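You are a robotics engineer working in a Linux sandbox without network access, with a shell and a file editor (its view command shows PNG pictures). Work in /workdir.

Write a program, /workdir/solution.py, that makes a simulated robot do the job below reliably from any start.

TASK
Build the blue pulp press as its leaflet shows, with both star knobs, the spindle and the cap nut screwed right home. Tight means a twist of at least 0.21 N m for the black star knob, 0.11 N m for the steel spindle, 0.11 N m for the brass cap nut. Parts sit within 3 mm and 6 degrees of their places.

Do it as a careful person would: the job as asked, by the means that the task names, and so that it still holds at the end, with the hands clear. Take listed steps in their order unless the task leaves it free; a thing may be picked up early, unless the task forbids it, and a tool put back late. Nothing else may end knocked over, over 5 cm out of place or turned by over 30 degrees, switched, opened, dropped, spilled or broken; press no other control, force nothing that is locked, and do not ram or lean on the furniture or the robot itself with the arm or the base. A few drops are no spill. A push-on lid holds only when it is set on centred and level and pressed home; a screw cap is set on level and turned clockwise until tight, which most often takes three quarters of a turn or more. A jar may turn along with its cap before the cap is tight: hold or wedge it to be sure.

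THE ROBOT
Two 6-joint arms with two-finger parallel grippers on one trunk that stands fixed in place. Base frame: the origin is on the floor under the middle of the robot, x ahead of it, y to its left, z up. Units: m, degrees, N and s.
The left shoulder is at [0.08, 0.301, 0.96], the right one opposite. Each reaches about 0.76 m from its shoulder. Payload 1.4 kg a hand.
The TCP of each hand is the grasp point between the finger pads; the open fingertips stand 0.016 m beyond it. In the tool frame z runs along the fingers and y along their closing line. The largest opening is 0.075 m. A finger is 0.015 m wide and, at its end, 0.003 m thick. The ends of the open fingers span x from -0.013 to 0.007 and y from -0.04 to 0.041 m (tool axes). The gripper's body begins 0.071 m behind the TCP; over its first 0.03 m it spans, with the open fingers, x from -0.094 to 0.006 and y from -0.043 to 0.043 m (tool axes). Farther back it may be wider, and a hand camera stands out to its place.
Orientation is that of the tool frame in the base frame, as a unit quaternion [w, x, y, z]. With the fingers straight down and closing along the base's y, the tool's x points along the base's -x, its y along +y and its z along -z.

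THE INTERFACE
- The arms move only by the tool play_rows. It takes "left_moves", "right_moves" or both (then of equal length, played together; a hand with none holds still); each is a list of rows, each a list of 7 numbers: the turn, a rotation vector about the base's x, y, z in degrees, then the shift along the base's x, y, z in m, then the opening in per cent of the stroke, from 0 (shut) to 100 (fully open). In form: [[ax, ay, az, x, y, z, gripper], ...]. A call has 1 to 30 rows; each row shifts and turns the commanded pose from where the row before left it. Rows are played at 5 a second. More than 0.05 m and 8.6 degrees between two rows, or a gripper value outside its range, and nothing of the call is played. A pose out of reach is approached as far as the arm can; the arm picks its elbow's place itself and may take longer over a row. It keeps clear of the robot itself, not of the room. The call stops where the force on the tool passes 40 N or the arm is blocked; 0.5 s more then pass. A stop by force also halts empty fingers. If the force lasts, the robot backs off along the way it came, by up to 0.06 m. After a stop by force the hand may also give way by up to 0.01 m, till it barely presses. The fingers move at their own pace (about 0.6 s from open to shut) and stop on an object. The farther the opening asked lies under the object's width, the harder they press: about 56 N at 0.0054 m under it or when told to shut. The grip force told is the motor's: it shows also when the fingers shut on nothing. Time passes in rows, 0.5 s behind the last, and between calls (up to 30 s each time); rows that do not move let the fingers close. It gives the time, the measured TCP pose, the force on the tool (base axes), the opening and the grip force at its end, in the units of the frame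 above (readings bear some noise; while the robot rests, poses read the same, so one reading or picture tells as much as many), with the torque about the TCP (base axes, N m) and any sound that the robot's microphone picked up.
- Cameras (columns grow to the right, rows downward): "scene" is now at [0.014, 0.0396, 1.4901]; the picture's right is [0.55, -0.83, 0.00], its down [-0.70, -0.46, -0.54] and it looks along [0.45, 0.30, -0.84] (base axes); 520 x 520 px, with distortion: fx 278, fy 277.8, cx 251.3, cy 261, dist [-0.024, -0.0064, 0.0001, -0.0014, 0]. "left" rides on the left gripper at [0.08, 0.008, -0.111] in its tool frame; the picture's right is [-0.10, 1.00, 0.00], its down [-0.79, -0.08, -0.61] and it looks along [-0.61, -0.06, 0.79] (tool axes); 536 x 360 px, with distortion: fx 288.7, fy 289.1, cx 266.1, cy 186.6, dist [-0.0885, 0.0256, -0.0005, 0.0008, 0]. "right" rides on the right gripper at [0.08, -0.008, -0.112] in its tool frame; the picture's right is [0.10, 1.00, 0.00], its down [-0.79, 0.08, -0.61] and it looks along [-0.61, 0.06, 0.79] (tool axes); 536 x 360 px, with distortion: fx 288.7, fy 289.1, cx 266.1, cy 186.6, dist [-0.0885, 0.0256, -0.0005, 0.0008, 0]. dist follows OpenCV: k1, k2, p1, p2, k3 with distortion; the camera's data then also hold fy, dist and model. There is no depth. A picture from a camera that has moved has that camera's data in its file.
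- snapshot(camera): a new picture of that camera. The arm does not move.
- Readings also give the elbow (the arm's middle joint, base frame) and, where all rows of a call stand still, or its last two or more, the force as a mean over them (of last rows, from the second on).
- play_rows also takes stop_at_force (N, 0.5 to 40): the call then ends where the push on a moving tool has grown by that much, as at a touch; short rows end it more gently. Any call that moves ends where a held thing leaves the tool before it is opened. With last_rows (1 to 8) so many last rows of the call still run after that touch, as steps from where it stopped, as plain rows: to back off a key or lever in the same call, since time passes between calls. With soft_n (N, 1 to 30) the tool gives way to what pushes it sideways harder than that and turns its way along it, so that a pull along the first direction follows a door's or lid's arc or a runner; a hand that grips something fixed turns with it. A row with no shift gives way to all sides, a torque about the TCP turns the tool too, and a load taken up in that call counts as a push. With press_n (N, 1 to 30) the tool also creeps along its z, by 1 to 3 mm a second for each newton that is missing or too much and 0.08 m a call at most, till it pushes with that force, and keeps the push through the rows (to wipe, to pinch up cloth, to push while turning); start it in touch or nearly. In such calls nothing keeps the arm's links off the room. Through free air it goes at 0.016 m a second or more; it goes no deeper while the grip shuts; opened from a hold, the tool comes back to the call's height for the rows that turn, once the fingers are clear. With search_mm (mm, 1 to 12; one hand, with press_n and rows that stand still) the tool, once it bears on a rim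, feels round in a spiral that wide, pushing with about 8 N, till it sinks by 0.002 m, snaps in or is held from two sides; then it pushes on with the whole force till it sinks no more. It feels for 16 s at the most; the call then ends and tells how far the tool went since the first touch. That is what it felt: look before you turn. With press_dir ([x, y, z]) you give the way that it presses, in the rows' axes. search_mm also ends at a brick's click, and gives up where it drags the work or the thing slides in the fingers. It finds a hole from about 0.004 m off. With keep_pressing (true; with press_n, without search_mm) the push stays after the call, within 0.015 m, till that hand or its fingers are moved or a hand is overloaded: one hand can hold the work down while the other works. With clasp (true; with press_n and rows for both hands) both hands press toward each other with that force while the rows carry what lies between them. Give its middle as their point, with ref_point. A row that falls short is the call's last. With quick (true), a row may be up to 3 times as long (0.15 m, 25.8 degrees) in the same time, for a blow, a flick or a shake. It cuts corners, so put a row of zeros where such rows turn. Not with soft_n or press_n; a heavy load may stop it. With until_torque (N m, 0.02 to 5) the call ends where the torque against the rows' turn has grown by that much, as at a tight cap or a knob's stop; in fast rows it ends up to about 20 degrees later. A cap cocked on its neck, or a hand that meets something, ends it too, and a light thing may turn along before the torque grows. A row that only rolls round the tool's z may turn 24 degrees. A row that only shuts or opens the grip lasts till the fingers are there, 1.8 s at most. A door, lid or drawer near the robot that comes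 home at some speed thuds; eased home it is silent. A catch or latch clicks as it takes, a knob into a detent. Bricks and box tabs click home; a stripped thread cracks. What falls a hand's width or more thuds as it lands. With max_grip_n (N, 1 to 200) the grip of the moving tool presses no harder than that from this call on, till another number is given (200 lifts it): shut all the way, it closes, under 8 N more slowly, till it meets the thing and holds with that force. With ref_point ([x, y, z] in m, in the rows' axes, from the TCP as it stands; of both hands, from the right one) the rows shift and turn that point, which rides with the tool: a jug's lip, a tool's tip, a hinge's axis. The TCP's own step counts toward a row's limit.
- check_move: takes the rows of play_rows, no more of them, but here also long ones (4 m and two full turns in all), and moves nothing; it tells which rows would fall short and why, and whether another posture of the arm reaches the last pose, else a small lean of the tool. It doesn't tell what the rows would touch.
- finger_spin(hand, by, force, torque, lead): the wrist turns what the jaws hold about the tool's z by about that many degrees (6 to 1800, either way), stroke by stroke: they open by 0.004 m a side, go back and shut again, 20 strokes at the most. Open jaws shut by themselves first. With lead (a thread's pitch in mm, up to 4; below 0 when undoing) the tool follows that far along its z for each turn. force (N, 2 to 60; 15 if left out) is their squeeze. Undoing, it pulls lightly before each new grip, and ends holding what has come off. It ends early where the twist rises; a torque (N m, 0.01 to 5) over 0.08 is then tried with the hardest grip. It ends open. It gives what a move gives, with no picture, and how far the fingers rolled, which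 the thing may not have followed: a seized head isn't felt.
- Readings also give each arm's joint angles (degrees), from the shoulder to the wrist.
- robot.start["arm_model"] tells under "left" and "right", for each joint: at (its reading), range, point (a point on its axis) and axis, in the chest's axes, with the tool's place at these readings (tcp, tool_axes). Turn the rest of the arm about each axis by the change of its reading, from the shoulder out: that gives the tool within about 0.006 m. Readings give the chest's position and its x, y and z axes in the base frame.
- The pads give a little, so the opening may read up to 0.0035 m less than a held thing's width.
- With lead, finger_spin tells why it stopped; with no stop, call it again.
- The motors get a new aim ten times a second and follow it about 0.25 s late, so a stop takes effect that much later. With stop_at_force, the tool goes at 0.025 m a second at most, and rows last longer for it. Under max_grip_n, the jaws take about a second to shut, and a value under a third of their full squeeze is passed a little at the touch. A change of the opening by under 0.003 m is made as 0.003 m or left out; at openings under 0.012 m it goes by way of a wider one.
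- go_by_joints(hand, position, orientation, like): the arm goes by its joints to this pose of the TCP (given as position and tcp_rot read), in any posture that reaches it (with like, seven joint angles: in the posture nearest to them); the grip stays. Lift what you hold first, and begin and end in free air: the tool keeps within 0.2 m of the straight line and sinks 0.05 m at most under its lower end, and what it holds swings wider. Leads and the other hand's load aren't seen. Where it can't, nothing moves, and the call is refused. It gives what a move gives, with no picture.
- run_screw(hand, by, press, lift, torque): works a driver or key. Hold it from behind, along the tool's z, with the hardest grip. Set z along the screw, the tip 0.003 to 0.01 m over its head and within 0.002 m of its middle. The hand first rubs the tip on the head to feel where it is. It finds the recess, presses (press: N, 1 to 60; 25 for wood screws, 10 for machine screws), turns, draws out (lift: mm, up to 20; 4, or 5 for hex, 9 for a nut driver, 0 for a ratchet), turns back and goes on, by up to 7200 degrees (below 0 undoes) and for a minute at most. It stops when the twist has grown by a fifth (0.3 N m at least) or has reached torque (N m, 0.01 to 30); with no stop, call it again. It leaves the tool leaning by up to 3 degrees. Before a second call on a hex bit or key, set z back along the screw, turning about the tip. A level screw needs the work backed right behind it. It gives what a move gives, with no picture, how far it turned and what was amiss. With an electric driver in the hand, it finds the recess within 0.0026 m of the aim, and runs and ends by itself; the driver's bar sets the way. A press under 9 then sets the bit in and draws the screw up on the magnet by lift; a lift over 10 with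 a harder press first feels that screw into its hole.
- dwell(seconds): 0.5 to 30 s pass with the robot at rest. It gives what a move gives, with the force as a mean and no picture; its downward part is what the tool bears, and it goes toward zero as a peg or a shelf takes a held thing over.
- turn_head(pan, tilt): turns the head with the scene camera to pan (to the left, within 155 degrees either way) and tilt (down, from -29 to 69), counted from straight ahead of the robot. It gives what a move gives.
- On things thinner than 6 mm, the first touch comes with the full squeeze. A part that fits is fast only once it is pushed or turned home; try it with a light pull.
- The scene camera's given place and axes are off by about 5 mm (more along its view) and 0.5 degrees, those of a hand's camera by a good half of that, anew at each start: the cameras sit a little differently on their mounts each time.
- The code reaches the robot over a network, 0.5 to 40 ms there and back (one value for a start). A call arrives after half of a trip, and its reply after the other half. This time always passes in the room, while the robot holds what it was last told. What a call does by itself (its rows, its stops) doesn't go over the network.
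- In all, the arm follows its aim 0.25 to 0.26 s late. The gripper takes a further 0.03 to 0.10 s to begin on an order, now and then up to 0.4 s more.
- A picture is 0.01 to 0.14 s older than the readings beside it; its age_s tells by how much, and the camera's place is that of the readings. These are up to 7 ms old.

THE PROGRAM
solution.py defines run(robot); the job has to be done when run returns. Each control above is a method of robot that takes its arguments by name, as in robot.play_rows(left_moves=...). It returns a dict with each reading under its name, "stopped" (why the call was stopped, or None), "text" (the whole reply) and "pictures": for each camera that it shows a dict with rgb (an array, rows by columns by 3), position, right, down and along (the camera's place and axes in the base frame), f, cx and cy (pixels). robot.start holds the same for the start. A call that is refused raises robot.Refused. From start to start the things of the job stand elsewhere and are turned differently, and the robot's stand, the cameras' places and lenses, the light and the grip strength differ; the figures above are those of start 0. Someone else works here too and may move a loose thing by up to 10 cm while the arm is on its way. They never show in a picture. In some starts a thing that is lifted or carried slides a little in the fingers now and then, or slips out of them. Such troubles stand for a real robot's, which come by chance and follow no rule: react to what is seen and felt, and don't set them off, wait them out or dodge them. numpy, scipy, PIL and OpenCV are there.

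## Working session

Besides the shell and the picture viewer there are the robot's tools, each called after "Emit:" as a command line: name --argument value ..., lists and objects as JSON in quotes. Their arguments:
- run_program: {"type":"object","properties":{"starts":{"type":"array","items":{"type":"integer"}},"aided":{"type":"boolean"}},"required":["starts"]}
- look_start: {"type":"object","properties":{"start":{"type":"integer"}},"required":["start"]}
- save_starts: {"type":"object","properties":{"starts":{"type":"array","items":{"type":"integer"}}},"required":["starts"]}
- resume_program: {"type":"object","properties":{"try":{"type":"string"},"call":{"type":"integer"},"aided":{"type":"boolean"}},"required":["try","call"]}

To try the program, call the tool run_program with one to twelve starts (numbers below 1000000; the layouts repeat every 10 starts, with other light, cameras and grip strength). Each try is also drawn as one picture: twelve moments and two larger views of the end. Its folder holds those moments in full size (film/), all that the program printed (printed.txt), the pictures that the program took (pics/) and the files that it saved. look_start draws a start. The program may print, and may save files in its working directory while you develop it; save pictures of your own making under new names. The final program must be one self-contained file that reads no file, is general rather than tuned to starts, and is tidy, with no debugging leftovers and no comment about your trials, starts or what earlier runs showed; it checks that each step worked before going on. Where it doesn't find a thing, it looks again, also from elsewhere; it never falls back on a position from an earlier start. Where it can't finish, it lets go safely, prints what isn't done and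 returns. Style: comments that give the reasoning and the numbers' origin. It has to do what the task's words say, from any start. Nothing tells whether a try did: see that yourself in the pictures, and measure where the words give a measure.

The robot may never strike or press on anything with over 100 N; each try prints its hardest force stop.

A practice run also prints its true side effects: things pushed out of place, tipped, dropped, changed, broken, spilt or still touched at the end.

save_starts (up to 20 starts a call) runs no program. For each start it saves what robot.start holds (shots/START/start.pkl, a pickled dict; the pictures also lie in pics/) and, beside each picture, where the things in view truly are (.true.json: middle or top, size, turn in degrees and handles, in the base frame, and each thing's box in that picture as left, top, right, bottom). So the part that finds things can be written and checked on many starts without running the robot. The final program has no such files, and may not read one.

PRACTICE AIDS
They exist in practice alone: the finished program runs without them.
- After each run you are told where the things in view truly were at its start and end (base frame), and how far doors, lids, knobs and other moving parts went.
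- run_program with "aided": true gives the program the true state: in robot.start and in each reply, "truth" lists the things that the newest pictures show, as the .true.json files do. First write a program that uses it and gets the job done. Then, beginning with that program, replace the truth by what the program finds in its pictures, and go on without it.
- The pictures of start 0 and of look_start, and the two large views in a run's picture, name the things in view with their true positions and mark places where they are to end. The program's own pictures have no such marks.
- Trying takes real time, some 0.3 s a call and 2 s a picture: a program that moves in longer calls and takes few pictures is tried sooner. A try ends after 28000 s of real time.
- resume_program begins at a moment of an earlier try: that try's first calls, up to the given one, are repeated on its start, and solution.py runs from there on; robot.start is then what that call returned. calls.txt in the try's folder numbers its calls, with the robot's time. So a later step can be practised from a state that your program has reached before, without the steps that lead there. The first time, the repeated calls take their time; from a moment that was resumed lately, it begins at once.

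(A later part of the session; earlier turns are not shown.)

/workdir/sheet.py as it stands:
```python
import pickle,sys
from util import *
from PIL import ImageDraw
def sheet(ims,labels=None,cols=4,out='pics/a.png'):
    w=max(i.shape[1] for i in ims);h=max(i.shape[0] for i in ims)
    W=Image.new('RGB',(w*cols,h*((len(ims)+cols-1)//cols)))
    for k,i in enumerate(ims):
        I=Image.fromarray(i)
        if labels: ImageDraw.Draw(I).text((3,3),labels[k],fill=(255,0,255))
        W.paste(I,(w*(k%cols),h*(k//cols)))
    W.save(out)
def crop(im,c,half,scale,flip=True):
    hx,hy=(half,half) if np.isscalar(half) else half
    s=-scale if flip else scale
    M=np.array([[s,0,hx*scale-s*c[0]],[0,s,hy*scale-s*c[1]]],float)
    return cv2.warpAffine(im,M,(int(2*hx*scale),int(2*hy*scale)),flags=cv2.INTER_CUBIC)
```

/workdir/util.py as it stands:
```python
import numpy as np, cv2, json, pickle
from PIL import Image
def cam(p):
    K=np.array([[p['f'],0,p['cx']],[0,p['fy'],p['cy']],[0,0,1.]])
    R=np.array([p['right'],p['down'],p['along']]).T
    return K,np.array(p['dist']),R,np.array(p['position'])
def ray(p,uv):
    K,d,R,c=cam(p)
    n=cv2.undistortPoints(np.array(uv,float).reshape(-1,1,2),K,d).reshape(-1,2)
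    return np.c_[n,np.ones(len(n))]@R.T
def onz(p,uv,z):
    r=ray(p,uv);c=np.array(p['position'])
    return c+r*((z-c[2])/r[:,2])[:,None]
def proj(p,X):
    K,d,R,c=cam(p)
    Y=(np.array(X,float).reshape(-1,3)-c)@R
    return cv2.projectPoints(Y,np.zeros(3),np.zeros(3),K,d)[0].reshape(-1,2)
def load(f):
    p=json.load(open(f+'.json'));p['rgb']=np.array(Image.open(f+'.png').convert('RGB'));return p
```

Emit:
run_program --starts '[1]' --aided true

```text
start 1: the program ran to its end; ended at 40 s after 37 calls; force stops 0; side effects: none; picture: runs/006_start1/film.png
truly, at the start (base frame, m): white drip cup middle [0.524, 0.176, 0.756], turned -126.0 degrees; steel juice dish middle [0.348, 0.139, 0.751], turned -38.0 degrees; white drain disc middle [0.341, -0.029, 0.747], turned -80.0 degrees; steel press basket middle [0.488, 0.05, 0.77], turned -118.0 degrees; wooden ram middle [0.61, 0.119, 0.77], turned 91.0 degrees; steel pillar middle [0.632, -0.111, 0.78], turned 50.0 degrees; steel pillar middle [0.669, -0.431, 0.78], turned -2.0 degrees; blue yoke middle [0.32, -0.203, 0.751], turned 100.0 degrees; red hand wheel middle [0.376, -0.469, 0.752], turned -169.0 degrees; black star knob middle [0.388, -0.346, 0.75], turned -22.0 degrees; black star knob middle [0.617, -0.459, 0.75], turned -128.0 degrees; steel spindle middle [0.615, -0.276, 0.755], turned 53.0 degrees; brass cap nut middle [0.52, -0.344, 0.75], turned -54.0 degrees; wooden parts holder middle [0.511, -0.273, 0.763], turned -91.0 degrees; orange bottle middle [0.382, 0.26, 0.78], turned -103.0 degrees; blue press base middle [0.481, -0.12, 0.828], turned -90.0 degrees
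truly, at the end (base frame, m): white drip cup middle [0.524, 0.176, 0.756], turned -126.0 degrees; steel juice dish middle [0.348, 0.139, 0.751], turned -38.0 degrees; white drain disc middle [0.341, -0.029, 0.747], turned -80.0 degrees; steel press basket middle [0.488, 0.05, 0.77], turned -118.0 degrees; wooden ram middle [0.61, 0.119, 0.77], turned 91.0 degrees; steel pillar middle [0.632, -0.111, 0.78], turned 50.0 degrees; steel pillar middle [0.669, -0.431, 0.78], turned -2.0 degrees; blue yoke middle [0.32, -0.203, 0.751], turned 100.0 degrees; red hand wheel middle [0.376, -0.469, 0.752], turned -169.0 degrees; black star knob middle [0.388, -0.346, 0.75], turned -22.0 degrees; black star knob middle [0.617, -0.459, 0.75], turned -128.0 degrees; steel spindle middle [0.615, -0.276, 0.755], turned 53.0 degrees; brass cap nut middle [0.52, -0.344, 0.75], turned -54.0 degrees; blue press base middle [0.475, -0.124, 0.828], turned -95.0 degrees; wooden parts holder middle [0.511, -0.273, 0.763], turned -91.0 degrees; green bottle middle [0.346, 0.324, 0.78], turned -110.0 degrees
go l [0.28 0.3  0.97] err [-0.2 -1.3  0.5] [0.9 1.  2.1] None [3.8, 0.5, 2.5] 0.0749 
go l [0.3  0.1  0.98] err [-0.4  5.7  2.2] [1.2 0.5 2.2] None [-1.1, 1.2, 0.6] 0.0749 
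go r [ 0.3  -0.12  0.93] err [-0.9 -1.6  8.6] [ 0.9 -0.2  2.4] None [0.4, -0.6, 2.1] 0.0749 
go r [ 0.3  -0.12  0.93] err [-3.3 -1.8  0.6] [ 0.5  0.3 -2.7] None [-4.3, -2.5, -1.0] 0.0749 
go r [ 0.3  -0.12  0.93] err [-1.3 -0.6  0.5] [ 0.7 -0.1 -2.5] None [-2.4, -1.8, -1.5] 0.0749 
go r [ 0.3  -0.12  0.93] err [ 0.7  1.1 -3.7] [-0.2  0.9 -2.8] None [3.9, 2.2, 0.9] 0.0749 
go r [ 0.3  -0.12  0.93] err [-1.2 -2.3 -2.2] [-0.5  1.1 -2.6] None [3.6, 1.4, 2.0] 0.0749 
go r [ 0.3  -0.12  0.93] err [ 0.1  3.4 -1.9] [0.3 0.2 1.6] None [2.4, 2.5, 0.6] 0.0749 
go l [0.28 0.3  0.97] err [-1.2 -3.5 -3.4] [-1.1 -0.8 -1.9] None [-4.0, -0.2, -2.6] 0.0749 
go r [ 0.45  -0.192  0.95 ] err [-0.5  3.5  3.3] [ 0.7 -1.3 -1.7] None [-5.8, -1.3, -2.4] 0.0749 
go r [ 0.47  -0.192  0.875] err [-4.1  2.7  9.1] [-0.1  0.3 -0.6] None [-0.3, -0.1, 1.7] 0.0749 
go r [ 0.517 -0.192  0.875] err [5.8 3.7 7.4] [ 0.4 -2.7 -0.8] None [-6.5, -2.2, -1.3] 0.0749 
go r [ 0.517 -0.192  0.875] err [6.8 0.3 7.7] [ 0.1 -2.6 -0.6] None [-2.1, -0.2, -0.2] 0.0029 
go r [ 0.507 -0.192  0.875] err [17.2  1.4  8.4] [ 0.5 -3.8 -0.4] None [9.0, 1.8, 5.3] 0.0026 
[([0.48, -0.12, 0.828], -90.0, 0)]
go r [ 0.497 -0.192  0.875] err [27.3  1.7  8.9] [ 1.  -5.9 -0.5] None [9.2, 1.2, 4.2] 0.0026 
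[([0.48, -0.12, 0.828], -90.0, 0)]
go r [ 0.487 -0.192  0.875] err [38.1  2.1  9.8] [ 1.4 -8.  -0.5] None [11.4, 1.3, 3.8] 0.0026 
[([0.48, -0.12, 0.828], -90.0, 0)]
go r [ 0.477 -0.192  0.875] err [48.9  2.5 10.3] [  1.9 -10.3  -0.4] None [12.7, 1.6, 2.3] 0.0026 
[([0.48, -0.12, 0.828], -90.0, 0)]
go r [ 0.467 -0.192  0.875] err [59.8  2.8 11. ] [  2.2 -12.4  -0.5] None [16.1, 2.0, 1.5] 0.0024 
[([0.48, -0.12, 0.828], -90.0, 0)]
go r [ 0.457 -0.192  0.875] err [70.4  3.  12. ] [  2.4 -14.6  -0.5] None [16.7, 0.6, -0.3] 0.0024 
[([0.48, -0.12, 0.828], -90.0, 0)]
go r [ 0.447 -0.192  0.875] err [78.1  1.  12.5] [  2.1 -16.   -1.2] None [18.0, 0.3, -0.6] 0.0024 
[([0.479, -0.121, 0.828], -91.0, 0)]
go r [ 0.437 -0.192  0.875] err [80.  -3.2 12.3] [  1.3 -16.5  -2.1] None [17.7, -1.5, -0.1] 0.0026 
[([0.475, -0.124, 0.828], -95.0, 0)]
go r [ 0.437 -0.192  0.875] err [ 5.1 -1.6 -6.6] [-0.6 -0.2  0.6] None [4.5, 2.1, -0.6] 0.0744
```

```bash
cd /workdir
python3 -c "
from sheet import *
L=pickle.load(open('runs/006_start1/log.pkl','rb'))
sheet([crop(l['pic']['rgb'],(268,180),(268,180),1) for l in L[:7]]+[crop(L[8]['pic']['rgb'],(330,200),(89,60),3,False)],cols=3)
"
```

```text
(no output)
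```

View /workdir/pics/a.png

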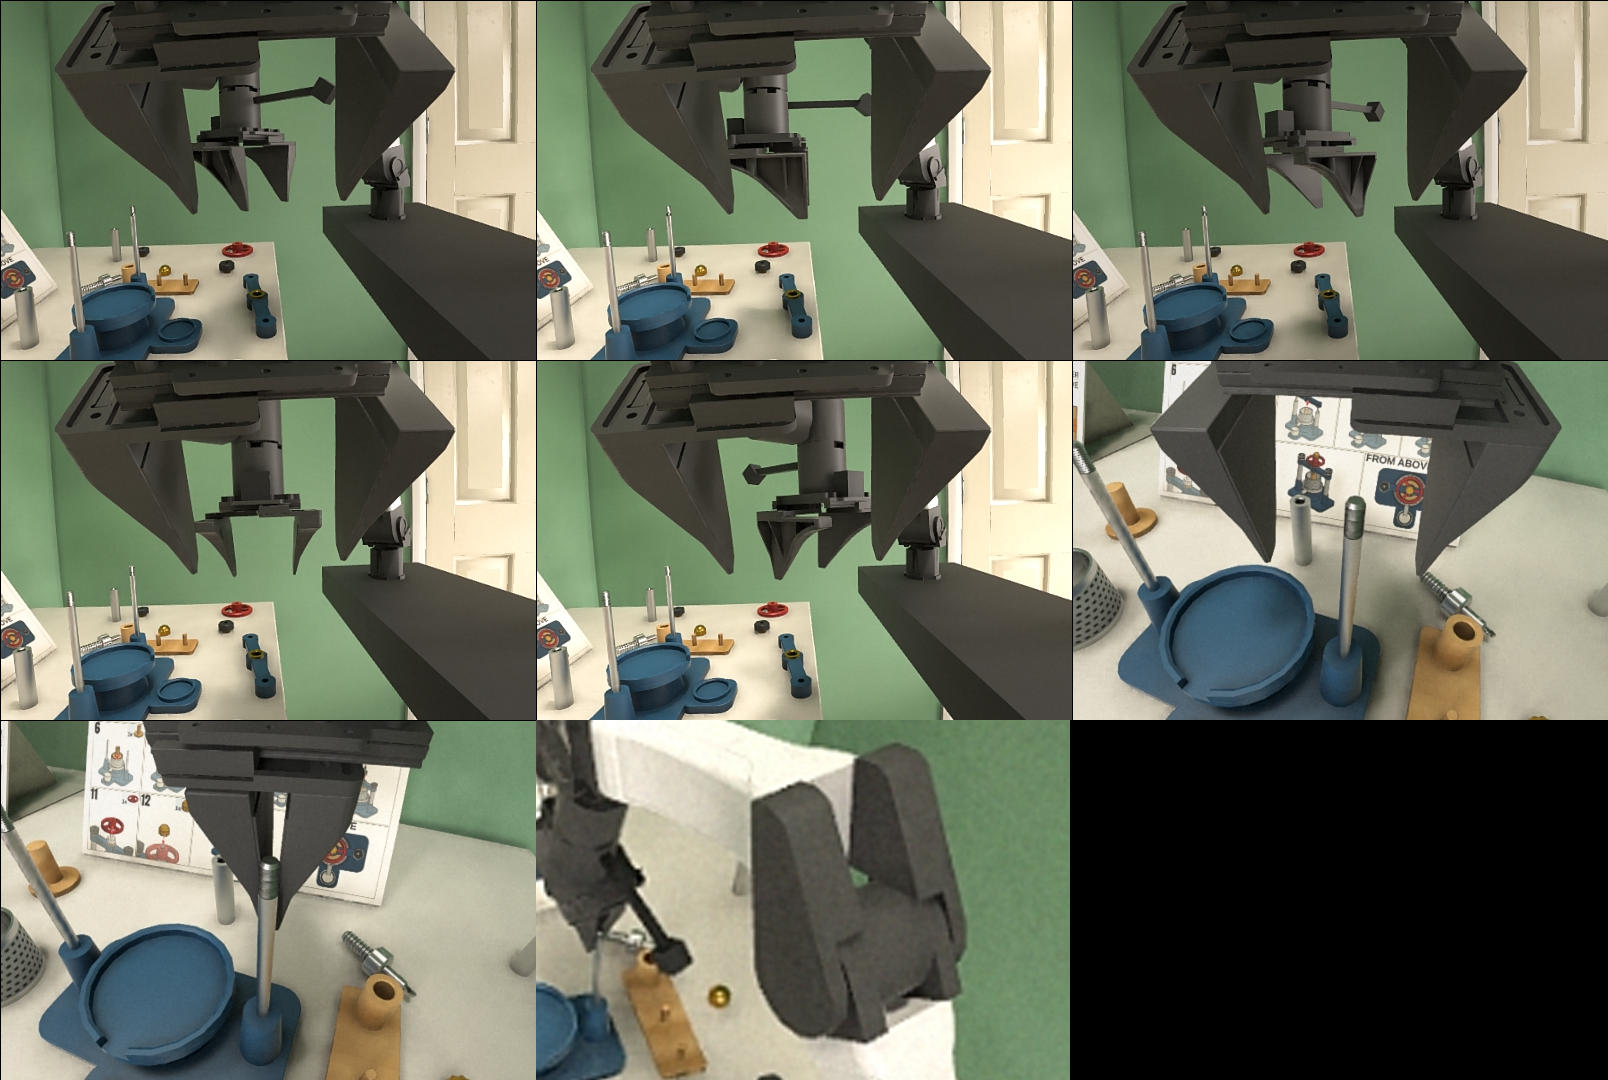

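```bash
cd /workdir; cat > exp/vis0.py <<'E'
import numpy as np, cv2
from scipy.spatial.transform import Rotation as Rot
MM=0.001
class Tube:
    def __init__(s,z0,z1,r,bore=0,top_r=None,at=(0,0),edges='btsio'):
        s.z0,s.z1,s.r0,s.bore=z0*MM,z1*MM,r*MM,bore*MM
        s.r1=s.r0 if top_r is None else top_r*MM
        s.at=np.array(at)*MM;s.edges=edges
    def rims(s,step,N=None):
        for k,r,z,up in(('b',s.r0,s.z0,1),('t',s.r1,s.z1,-1),('i',s.bore,s.z1,-1),('o',s.bore,s.z0,1)):
            if k in s.edges and r>0:
                n=max(14,int(6.28*r/step)) if N is None else N
                a=np.arange(n)*2*np.pi/n;c,si=np.cos(a),np.sin(a)
                yield np.c_[s.at[0]+r*c,s.at[1]+r*si,np.full(n,z)],np.c_[-si,c,0*c],up
    def sides(s,eye,step,N=None):
        if 's' not in s.edges:return
        v=eye[:2]-s.at;d=np.hypot(*v)
        r=s.r0+(s.r1-s.r0)*(eye[2]-s.z0)/(s.z1-s.z0)
        if abs(r)>=d:return
        n=max(2,int((s.z1-s.z0)/step)) if N is None else N
        t=(np.arange(n)[:,None]+.5)/n
        for sg in(-1,1):
            a=np.arctan2(v[1],v[0])+sg*np.arccos(r/d);u=np.array([np.cos(a),np.sin(a)])
            A=np.r_[s.at+s.r0*u,s.z0];B=np.r_[s.at+s.r1*u,s.z1]
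            yield A+t*(B-A),np.tile((B-A)/np.linalg.norm(B-A),(n,1))
    def blocks(s,P,D,e):
        dz=np.where(np.abs(D[:,2])<1e-9,1e-9,D[:,2])
        a=(s.z0+e-P[:,2])/dz;b=(s.z1-e-P[:,2])/dz
        t0=np.maximum(np.minimum(a,b),0);t1=np.minimum(np.maximum(a,b),1)
        p=P[:,:2]-s.at;d=D[:,:2]
        tm=np.clip(-(p*d).sum(1)/((d*d).sum(1)+1e-15),t0,t1)
        rad=lambda t:np.linalg.norm(p+d*t[:,None],axis=1)
        out=lambda t:s.r0+(s.r1-s.r0)*(P[:,2]+t*dz-s.z0)/(s.z1-s.z0)-e
        hit=(t1>t0)&((rad(tm)<out(tm))|(rad(t0)<out(t0))|(rad(t1)<out(t1)))
        return hit&(np.maximum(rad(t0),rad(t1))>s.bore+e) if s.bore else hit
class Slab:
    def __init__(s,z0,z1,poly,edges='bt'):
        s.z0,s.z1=z0*MM,z1*MM;s.poly=np.array(poly)*MM;s.edges=edges
        t=np.roll(s.poly,-1,0)-s.poly;s.len=np.linalg.norm(t,axis=1);s.t=t/s.len[:,None]
        s.N=np.r_[np.c_[s.t[:,1],-s.t[:,0],0*s.len],[[0,0,1],[0,0,-1]]]
        s.d=np.r_[(s.N[:-2,:2]*s.poly).sum(1),s.z1,-s.z0]
    def rims(s,step,N=None):
        cum=np.r_[0,np.cumsum(s.len)];n=int(cum[-1]/step) if N is None else 3*N
        u=(np.arange(n)+.5)*cum[-1]/n;i=np.searchsorted(cum,u)-1
        xy=s.poly[i]+s.t[i]*(u-cum[i])[:,None]
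        for k,z,up in(('b',s.z0,1),('t',s.z1,-1)):
            if k in s.edges: yield np.c_[xy,np.full(n,z)],np.c_[s.t[i],np.zeros(n)],up
    def sides(s,eye,step,N=None): return ()
    def blocks(s,P,D,e):
        den=D@s.N.T;den[np.abs(den)<1e-9]=1e-9
        t=(s.d-e-P@s.N.T)/den
        return np.where(den<0,t,0).max(1).clip(0)<np.where(den>0,t,1).min(1).clip(None,1)
def rrect(x0,x1,y0,y1,r):
    a=np.radians(np.arange(0,91,22.5))
    return np.concatenate([np.c_[x+r*np.cos(a+k*np.pi/2),y+r*np.sin(a+k*np.pi/2)] for k,(x,y) in enumerate([(x1-r,y1-r),(x0+r,y1-r),(x0+r,y0+r),(x1-r,y0+r)])])
def pose(R=np.eye(3),p=(0,0,0)):
    T=np.eye(4);T[:3,:3]=R;T[:3,3]=p;return T
def apply(T,P): return P@T[:3,:3].T+T[:3,3]
def inv(T): return pose(T[:3,:3].T,-T[:3,:3].T@T[:3,3])
def samples(solids,eye,step,N=None):
    Ps,Ts,ok=[],[],[]
    for s in solids:
        for P,T,up in s.rims(step,N):
            Q=P+[0,0,up*0.001];k=np.ones(len(P),bool)
            for o in solids:
                if o is not s:k&=~o.blocks(Q,np.tile([0,0,1e-5],(len(Q),1)),1e-4)
            Ps.append(P);Ts.append(T);ok.append(k)
        got=0
        for P,T in s.sides(eye,step,None if N is None else N//4):Ps.append(P);Ts.append(T);ok.append(np.ones(len(P),bool));got=1
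        if N and not got and 's' in s.edges: Ps.append(np.zeros((N//4*2,3)));Ts.append(np.ones((N//4*2,3)));ok.append(np.zeros(N//4*2,bool))
    return np.concatenate(Ps),np.concatenate(Ts),np.concatenate(ok)
def hidden(P,eye,bodies,e=0.0003):
    h=np.zeros(len(P),bool)
    for solids,T in bodies:
        Ti=inv(T);Q=apply(Ti,P);D=apply(Ti,eye)-Q
        for s in solids:h|=s.blocks(Q,D,e)
    return h
class View:
    def __init__(s,pic):
        s.rgb=pic['rgb'];s.f=np.array([pic['f'],pic['fy']]);s.c=np.array([pic['cx'],pic['cy']]);s.k=np.array(pic['dist'])
        U,_,V=np.linalg.svd(np.array([pic['right'],pic['down'],pic['along']]).T)
        s.T=pose(U@V,pic['position']);s.T0=s.T.copy()
        g=cv2.GaussianBlur(s.rgb.astype(np.float32),(0,0),0.7)
        w=1/(cv2.GaussianBlur(g.mean(2),(0,0),3)+30)[...,None]
        s.gx=cv2.Scharr(g,-1,1,0)*w/32;s.gy=cv2.Scharr(g,-1,0,1)*w/32
        s.mask=np.zeros(g.shape[:2],np.uint8)
    def px(s,C):
        z=np.maximum(C[...,2],1e-3);x=C[...,0]/z;y=C[...,1]/z
        r=np.minimum(x*x+y*y,2.5);k=s.k;m=1+r*(k[0]+r*(k[1]+r*k[4]))
        return np.stack([x*m+2*k[2]*x*y+k[3]*(r+2*x*x),y*m+k[2]*(r+2*y*y)+2*k[3]*x*y],-1)*s.f+s.c
    def proj(s,P,T=None): return s.px(apply(inv(s.T if T is None else T),P))
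    def ray(s,uv):
        K=np.array([[s.f[0],0,s.c[0]],[0,s.f[1],s.c[1]],[0,0,1]])
        n=cv2.undistortPoints(np.array(uv,float).reshape(-1,1,2),K,s.k).reshape(-1,2)
        return np.c_[n,np.ones(len(n))]@s.T[:3,:3].T
    def onz(s,uv,z):
        r=s.ray(uv);c=s.T[:3,3];return c+r*((z-c[2])/r[:,2])[:,None]
    def free(s,uv,m=3):
        H,W=s.mask.shape;u=np.rint(uv).astype(int)
        ok=(u[...,0]>=m)&(u[...,0]<W-m)&(u[...,1]>=m)&(u[...,1]<H-m)
        return ok&(s.mask[u[...,1].clip(0,H-1),u[...,0].clip(0,W-1)]==0)
    def across(s,uv,n):
        u=uv[...,0].astype(np.float32);v=uv[...,1].astype(np.float32)
        gx=cv2.remap(s.gx,u,v,cv2.INTER_LINEAR);gy=cv2.remap(s.gy,u,v,cv2.INTER_LINEAR)
        a=gx*n[...,0,None]+gy*n[...,1,None];b=gx*n[...,1,None]-gy*n[...,0,None]
        return np.sqrt((a*a).mean(-1)),np.sqrt((b*b).mean(-1))
    def match(s,uv,n,L):
        o=np.arange(-L,L+.01,0.5)
        a,b=s.across(uv[:,None]+o[:,None]*n[:,None],n[:,None])
        pk=np.zeros(a.shape,bool);pk[:,1:-1]=(a[:,1:-1]>a[:,:-2])&(a[:,1:-1]>=a[:,2:])
        sc=pk*(a>1.5*b)*np.minimum(a,0.06)*np.exp(-2*(o/L)**2)
        j=sc.argmax(1).clip(1,len(o)-2);i=np.arange(len(uv))
        l,m,r=a[i,j-1],a[i,j],a[i,j+1]
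        d=o[j]+0.25*(l-r)/np.minimum(l-2*m+r,-1e-9)
        return d,np.where(sc[i,j]>0,np.clip((m-0.012)/0.05,0,1),0)
def normals(v,P,T):
    uv=v.proj(P);t=v.proj(P+1e-4*T)-uv;t/=np.linalg.norm(t,axis=1)[:,None]+1e-12
    return uv,np.c_[-t[:,1],t[:,0]]
E
cat > exp/geo0.py <<'E'
G=dict(plw=98,plb=53,plf=53,plh=12,plr=14,tw=30,tf=114,ry=76,bosh=60,bos0=14,bos1=11,rodr=4,rodh=176,trr=52,tri=47.5,trz0=46,trz=60,trf=52,ped0=38,ped1=34,cy=83,cri=24,cro=27,crz=15,
 pil_b=6,cup_b=20,disc_b=4.5,bas_b=31,ram_h=8,ram_r=11,dish_b=43,dish_f=3,whl_h=8,whl_i=32,hub=13,whl_b=5,yk_w=10,yk_h=18,yk_e=14,yk_b=5,yk_c=18,yk_br=13,yk_bi=8.5,yk_t=22,
 ho_h=6,ho_y=55,ho_r=14,ho_b=8,kn_r=15,kn_z=7,kn_b=4,kn_boss=10,sp_t=7,sp_z0=36,sp_z1=52,sp_s=4)
def models(G):
    g=type('g',(),G)
    M={}
    M['base']=[Slab(0,g.plh,rrect(-g.plw,g.plw,-g.plf,g.plb,g.plr)),Slab(0,g.plh,rrect(-g.tw,g.tw,-g.tf,0,g.plr)),
      Tube(g.plh,g.crz,g.cro,g.cri,at=(0,-g.cy),edges='tib'),Tube(g.plh,g.trz0,g.ped0,top_r=g.ped1,edges='bs'),Tube(g.trz0,g.trz,g.trr,g.tri,edges='btsi'),Tube(g.trz0,g.trf,g.tri,edges='t')]
    for s in(-1,1): M['base']+=[Tube(g.plh,g.bosh,g.bos0,top_r=g.bos1,at=(s*g.ry,0)),Tube(g.bosh,g.rodh,g.rodr,at=(s*g.ry,0),edges='ts')]
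    M['pillar']=[Tube(0,80,10,g.pil_b)]
    M['cup']=[Tube(0,32,23,g.cup_b,edges='btsi')]
    M['disc']=[Tube(0,14,29,g.disc_b)]
    M['basket']=[Tube(0,60,34,g.bas_b)]
    M['ram']=[Tube(0,g.ram_h,30),Tube(g.ram_h,60,g.ram_r)]
    M['dish']=[Tube(0,22,46,g.dish_b,edges='btsi'),Tube(0,g.dish_f,g.dish_b,edges='t')]
    M['wheel']=[Tube(0,g.whl_h,40,g.whl_i),Tube(0,24,g.hub,g.whl_b,edges='tsi')]
    M['yoke']=[Slab(0,g.yk_h,[(-76,-g.yk_w),(76,-g.yk_w),(76,g.yk_w),(-76,g.yk_w)][:0]+[(-66,-g.yk_w),(-10,-g.yk_w),(-10,g.yk_w),(-66,g.yk_w)]),Slab(0,g.yk_h,[(10,-g.yk_w),(66,-g.yk_w),(66,g.yk_w),(10,g.yk_w)]),Tube(0,g.yk_h,g.yk_c),Tube(g.yk_h,g.yk_t,g.yk_br,g.yk_bi,edges='btsi')]+[Tube(0,g.yk_h,g.yk_e,g.yk_b,at=(s*g.ry,0),edges='btsi') for s in(-1,1)]
    M['holder']=[Slab(0,g.ho_h,rrect(-26,26,-75,75,6)),Tube(g.ho_h,47,g.ho_r,g.ho_b,at=(0,g.ho_y),edges='btsi')]
    M['knob']=[Tube(g.kn_z,21,g.kn_r,g.kn_b,edges='btsi'),Tube(0,g.kn_z,g.kn_boss,edges='bs')]
    M['nut']=[Tube(0,10,12.3,edges='bs'),Tube(10,19,11.5,top_r=5,edges='s')]
    M['spindle']=[Tube(0,g.sp_z0,g.sp_t,edges='bs'),Tube(g.sp_z0,g.sp_z1,14.5),Tube(g.sp_z1,86,g.sp_s,edges='ts')]
    return M
def Zr(a): return Rot.from_euler('z',a,degrees=True).as_matrix()
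def place(t,G=G):
    n=t['name'].split()[-1];c=np.array(t['centre']);Y=Zr(t.get('yaw',0));c[2]=t['foot_top_z'][0]
    if n=='base': c=c+Y@[0,(G['tf']-G['plb'])/2000,0]
    if n=='dish': c=c+Y@[0,0.014,0]
    return n,pose(Y,c)
E
cat > m1.py <<'E'
from sheet import *
exec(open('exp/vis0.py').read());exec(open('exp/geo0.py').read())
def things(L):
    D={}
    for l in L:
        for t in l['truth']:
            if 'size' in t and t['name'].split()[-1] in ('base','pillar','cup','disc','basket','ram','dish','wheel','yoke','holder','knob','nut'):D[(t['name'],tuple(np.round(t['centre'],2)))]=t
    return list(D.values())
def draw(v,bodies,scale=3,box=None,col=(255,255,0)):
    im=cv2.resize(v.rgb,None,fx=scale,fy=scale,interpolation=cv2.INTER_CUBIC)
    for so,T in bodies:
        P,Tt,ok=samples(so,apply(inv(T),v.T[:3,3]),0.002);P=apply(T,P[ok]);P=P[~hidden(P,v.T[:3,3],bodies)]
        for u in v.proj(P):
            if abs(u).max()<2000: cv2.circle(im,tuple(np.rint((u+.5)*scale-.5).astype(int).tolist()),1,col,-1 if scale>3 else 0)
    return im
if __name__=='__main__':
    L=pickle.load(open('runs/005_start0/log.pkl','rb'));M=models(G)
    B=[(M[n],T) for n,T in map(place,things(L))]
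    sheet([draw(View(L[i]['pic']),B,2)[:520][::-1,::-1].copy() for i in(14,15,16,17)],cols=2)
E
python3 m1.py
```

```text
(no output)
```

View /workdir/pics/a.png

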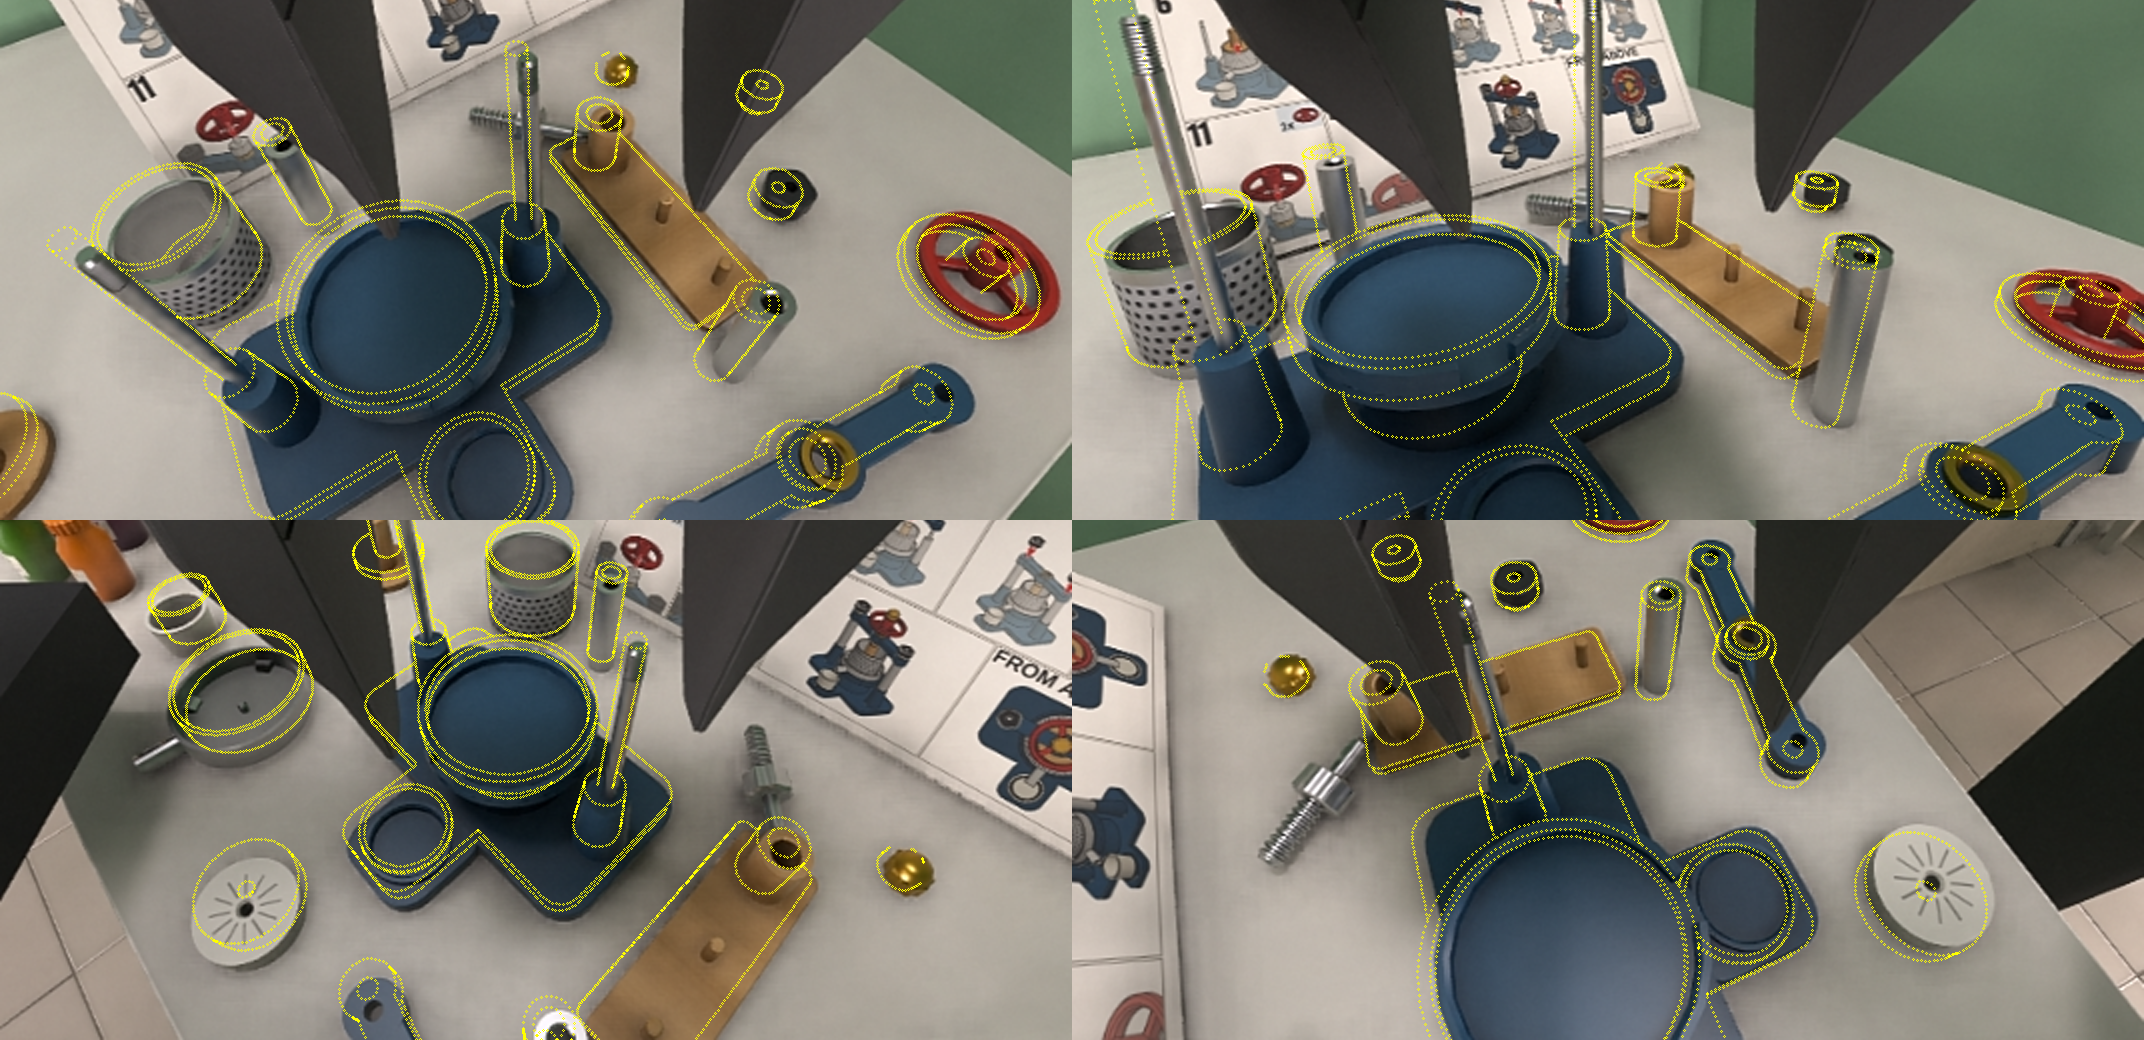

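```bash
cd /workdir; cat > m2.py <<'E'
from m1 import *
import sys
np.set_printoptions(suppress=True,precision=2,linewidth=170)
def twist(x): return pose(Rot.from_rotvec(x[:3]).as_matrix(),x[3:])
def allpts(v,B,step=0.003,N=None):
    Ps,Ts,oks=[],[],[]
    for so,T in B:
        P,Tt,ok=samples(so,apply(inv(T),v.T[:3,3]),step,N);Ps.append(apply(T,P));Ts.append(Tt@T[:3,:3].T);oks.append(ok)
    return np.concatenate(Ps),np.concatenate(Ts),np.concatenate(oks)
def vis(v,B,P,ok):
    C=apply(inv(v.T),P);ok=ok&(C[:,2]>0.03)&(np.hypot(C[:,0],C[:,1])<1.3*C[:,2])&v.free(v.proj(P))
    ok[ok]=~hidden(P[ok],v.T[:3,3],B);return ok
def camjac(v,P,n):
    uv=v.proj(P);return np.stack([((v.proj(P,v.T@twist(e*1e-5))-uv)*n).sum(1)/1e-5 for e in np.eye(6)],1)
def fitcam(v,B,coarse=True):
    if coarse:
        P,T,ok=allpts(v,B,0.005);ok=vis(v,B,P,ok);P,T=P[ok],T[ok];best=(-1,)
        for roll in np.radians([-3,-1.5,0,1.5,3]):
            T0=v.T;v.T=T0@twist(np.r_[0,0,roll,0,0,0]);uv,n=normals(v,P,T)
            g=np.arange(-24,25,1.5);S=np.stack(np.meshgrid(g,g),-1).reshape(-1,2)
            a,b=v.across(uv[None]+S[:,None],n[None]);sc=np.clip(a-b,0,0.05).mean(1)
            if sc.max()>best[0]:s=S[sc.argmax()];best=(sc.max(),v.T@twist(np.r_[s[1]/320,-s[0]/340,0,0,0,0]))
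            v.T=T0
        v.T=best[1]
    for L in ([8,8,6,6,4,4,3,3,2] if coarse else [3,2,2]):
        P,T,ok=allpts(v,B);ok=vis(v,B,P,ok);P,T=P[ok],T[ok]
        uv,n=normals(v,P,T);d,w=v.match(uv,n,L);J=camjac(v,P,n);x=np.zeros(6)
        for k in range(4):
            r=d-J@x;W=w/(1+(r/(L/4))**2)
            x=np.linalg.solve(J.T@(J*W[:,None])+np.diag([1e3]*3+[3e4]*3),J.T@(W*d))
        v.T=v.T@twist(x)
    return (w*(np.abs(d)<0.7)).sum()/len(w),len(w)
def loadviews(f):
    L=[l for l in pickle.load(open(f,'rb')) if l['cam']!='scene']
    m=np.percentile([l['pic']['rgb'].max(2) for l in L],90,axis=0)<105;m[:130]=0
    m=cv2.dilate(m.astype(np.uint8),np.ones((7,7)))
    V=[]
    for l in L:
        v=View(l['pic']);v.mask=m;v.l=l;V.append(v)
    th=things(L)
    for v in V:v.th=th
    return V
def bodies(v,G,M=None):
    M=M or models(G);return [(M[n],T) for n,T in (place(t,G) for t in v.th)]
if __name__=='__main__':
    V=loadviews('runs/005_start0/log.pkl')[:20]+loadviews('runs/005_start5/log.pkl')
    for i,v in enumerate(V):
        v.sc=fitcam(v,bodies(v,G));E=inv(v.T0)@v.T
        print(i,np.round(v.sc,2),np.degrees(Rot.from_matrix(v.T[:3,:3]@v.T0[:3,:3].T).as_rotvec()),(v.T-v.T0)[:3,3]*1000)
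    pickle.dump([v.T for v in V],open('cams.pkl','wb'))
E
time python3 m2.py
```

```text
0 [  0.5 636. ] [ 0.64  0.59 -0.83] [-2.2  -1.17 -2.12]
1 [  0.39 761.  ] [ 0.11  0.63 -0.04] [-3.19 -0.64 -0.17]
2 [  0.68 372.  ] [-0.15  0.72 -1.16] [-3.86 -5.47 -3.31]
3 [   0.45 1485.  ] [ 1.04  0.4  -0.49] [-0.81  1.13 -0.6 ]
4 [   0.38 1593.  ] [0.37 1.49 0.28] [-4.49 -1.22  1.45]
5 [  0.47 822.  ] [ 0.25  0.55 -1.13] [-5.09 -1.93 -1.3 ]
6 [   0.49 1546.  ] [ 1.41 -0.31 -0.66] [1.31 3.07 1.31]
7 [   0.48 1944.  ] [ 1.52 -0.22  0.34] [-0.37  2.73  2.21]
8 [   0.46 1628.  ] [ 1.94 -0.19 -0.83] [-3.8  -0.06 -2.55]
9 [  0.45 618.  ] [ 0.92  1.46 -0.69] [ 4.38 -0.95 -0.41]
10 [  0.48 617.  ] [-0.26  1.47 -0.99] [-0.88 -0.13 -2.24]
11 [  0.49 612.  ] [ 0.06  1.22 -0.86] [ 0.48  1.81 -0.25]
12 [  0.47 702.  ] [ 0.48  0.36 -0.13] [-3.76 -0.06 -0.97]
13 [  0.56 529.  ] [ 0.3   0.83 -1.29] [-3.32 -5.62 -2.64]
14 [   0.51 2127.  ] [ 1.44 -0.28 -0.63] [-0.6   3.06  0.06]
15 [   0.47 1886.  ] [ 1.43 -0.17  0.04] [-1.41  3.04  0.7 ]
16 [   0.51 2182.  ] [ 1.41  0.23 -0.82] [-2.38 -0.46 -0.82]
17 [   0.56 1561.  ] [ 1.16  0.03 -0.71] [ 5.06 -1.32  3.01]
18 [   0.49 1888.  ] [ 1.67 -0.34 -0.92] [-0.33  1.46  0.69]
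19 [  0.57 485.  ] [1.22 0.54 0.07] [2.57 2.06 1.1 ]
20 [   0.41 1882.  ] [-1.25 -0.43  0.63] [-1.89  0.06  4.4 ]
21 [   0.47 1923.  ] [-1.37 -0.14  0.03] [-1.76 -0.66  2.3 ]
22 [   0.5 1369. ] [-1.27  0.27  0.89] [ 4.92 -0.67  8.94]
23 [   0.49 2183.  ] [-1.35 -0.01 -0.07] [-1.91 -1.16  0.96]
24 [  0.46 659.  ] [-1.4   0.48  0.6 ] [-2.38 -0.17  4.21]
25 [   0.47 1667.  ] [-1.04 -0.51  0.87] [ 0.12 -1.68  4.55]
26 [   0.52 1968.  ] [-1.3  -0.37  0.25] [-0.79 -1.87  2.17]
27 [   0.45 1085.  ] [-1.08 -0.57  0.77] [2.62 0.01 6.29]
28 [   0.55 2174.  ] [-1.36 -0.31 -0.  ] [-0.66 -1.96  0.39]
29 [  0.53 839.  ] [-1.    0.52  1.03] [-0.92  3.03  4.78]
30 [   0.51 1093.  ] [-1.12  0.61  0.07] [-2.85  1.85  2.2 ]
31 [  0.51 662.  ] [-1.12  0.96  0.76] [2.82 0.48 7.78]
32 [   0.45 1169.  ] [-0.89  0.82 -0.33] [-2.38  1.8   0.52]
33 [  0.44 971.  ] [-0.97  0.29  0.19] [-2.4  -0.03  5.44]
34 [   0.47 1273.  ] [-1.24  0.23 -0.17] [-4.27  0.83  2.37]
35 [  0.53 967.  ] [-0.91  0.05  0.33] [-0.7  -1.56  6.87]
36 [   0.44 1538.  ] [-1.14  0.43 -0.05] [-3.27  0.68  0.53]
37 [  0.53 675.  ] [-0.65  1.02  0.89] [ 0.35 -0.65  2.14]
38 [   0.57 1305.  ] [-1.05  0.48  0.59] [ 1.15 -0.76  7.48]
39 [  0.47 909.  ] [-0.84  0.59 -0.04] [-1.61  0.62  0.21]
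40 [  0.6 227. ] [-1.44  0.81  1.1 ] [ 1.27 -1.47  3.7 ]
41 [  0.48 338.  ] [-1.39  1.02  0.43] [-1.44 -2.48  4.13]
42 [  0.46 128.  ] [-0.82  1.77  0.6 ] [1.2  2.61 2.73]
43 [   0.48 1161.  ] [-0.87  0.8   0.87] [1.07 2.2  5.75]
44 [  0.47 191.  ] [-1.06  0.64 -0.9 ] [-4.4   6.98  0.45]
45 [   0.43 1555.  ] [-1.28  0.45  0.5 ] [-0.74 -1.    3.71]
46 [   0.57 1553.  ] [-1.38  0.21  0.67] [ 2.53 -0.4   9.73]
47 [   0.49 1913.  ] [-1.19  0.31 -0.19] [-3.38 -1.17  1.49]
real	0m41.357s
user	0m37.487s
sys	0m2.322s
```

```bash
cd /workdir; cat > m3.py <<'E'
from m2 import *
def refine(V,G,keys,Ls):
  for L in Ls:
    M=models(G);Ms=[models({**G,k:G[k]+0.05}) for k in keys]
    H=np.eye(len(keys))*0.5;b=np.zeros(len(keys))
    for v in V:
        B=bodies(v,G,M);P,T,ok=allpts(v,B,N=40);ok=vis(v,B,P,ok)&(np.linalg.norm(P-v.T[:3,3],axis=1)<0.36)
        if ok.sum()<150:continue
        uv,n=normals(v,P[ok],T[ok]);d,w=v.match(uv,n,L);Jc=camjac(v,P[ok],n)
        w=w/(1+(d/(L/3))**2)
        Jg=np.zeros((len(d),len(keys)));idx=np.cumsum([0]+[len(allpts(v,[bb],N=40)[0]) for bb in B])
        for j,k in enumerate(keys):
            G2={**G,k:G[k]+0.05};P2=P.copy()
            for i,t in enumerate(v.th):
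                nm,T2=place(t,G2)
                if OWN[k]&{nm} and ok[idx[i]:idx[i+1]].any():P2[idx[i]:idx[i+1]]=allpts(v,[(Ms[j][nm],T2)],N=40)[0]
            Jg[:,j]=((v.proj(P2[ok])-uv)*n).sum(1).clip(-.3,.3)/0.05
        A=Jc.T@(Jc*w[:,None])+np.diag([1e3]*3+[3e4]*3);C=Jc.T@(Jg*w[:,None]);Ai=np.linalg.inv(A)
        H+=Jg.T@(Jg*w[:,None])-C.T@Ai@C;b+=Jg.T@(w*d)-C.T@Ai@(Jc.T@(w*d))
        v.tmp=(Ai,C,Jc.T@(w*d))
    x=np.linalg.solve(H,b)*1.3
    for k,e in zip(keys,x):G[k]+=e
    for v in V:
        if hasattr(v,'tmp'):Ai,C,g=v.tmp;v.T=v.T@twist(Ai@(g-C@x))
  print({k:round(float(G[k]),1) for k in keys})
def owners(G):
    M=models(G);O={}
    for k in G:
        M2=models({**G,k:G[k]+0.05});O[k]={n for n in M if not np.allclose(samples(M[n],np.array([.3,.2,.3]),1,40)[0],samples(M2[n],np.array([.3,.2,.3]),1,40)[0],atol=1e-7)}
    return O
OWN=owners(G)
if __name__=='__main__':
    V=loadviews('runs/005_start0/log.pkl')[:20]+loadviews('runs/005_start5/log.pkl')
    for v,T in zip(V,pickle.load(open('cams.pkl','rb'))):v.T=T
    G.update(bos0=16,cri=21.5,cro=24.5,crz=15)
    refine(V,G,[k for k in G if k!='rodh' and k[:2]!='sp'],[5,5,4,4,3,3,2,2,2])
    pickle.dump([v.T for v in V],open('cams2.pkl','wb'));pickle.dump(G,open('G.pkl','wb'))
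    sheet([draw(V[i],bodies(V[i],G),3)[:600,300:1300][::-1,::-1].copy() for i in(15,17,23,26)],cols=2)
E
time python3 m3.py
```

```text
{'plw': 97.3, 'plb': 53.9, 'plf': 53.2, 'plh': 11.2, 'plr': 18.1, 'tw': 30.6, 'tf': 112.5, 'ry': 74.8, 'bosh': 62.0, 'bos0': 15.4, 'bos1': 11.9, 'rodr': 3.7, 'trr': 51.6, 'tri': 45.9, 'trz0': 45.9, 'trz': 60.4, 'trf': 52.7, 'ped0': 39.2, 'ped1': 30.3, 'cy': 82.4, 'cri': 22.4, 'cro': 22.6, 'crz': 14.7, 'pil_b': 5.6, 'cup_b': 19.7, 'disc_b': 4.1, 'bas_b': 30.9, 'ram_h': 8.2, 'ram_r': 10.6, 'dish_b': 42.9, 'dish_f': 4.0, 'whl_h': 7.8, 'whl_i': 31.0, 'hub': 13.1, 'whl_b': 5.4, 'yk_w': 9.8, 'yk_h': 18.0, 'yk_e': 14.8, 'yk_b': 4.5, 'yk_c': 17.8, 'yk_br': 12.9, 'yk_bi': 9.1, 'yk_t': 22.2, 'ho_h': 7.4, 'ho_y': 52.1, 'ho_r': 13.9, 'ho_b': 7.9, 'kn_r': 15.6, 'kn_z': 7.2, 'kn_b': 4.0, 'kn_boss': 9.1}
real	2m33.548s
user	3m1.977s
sys	0m0.438s
```

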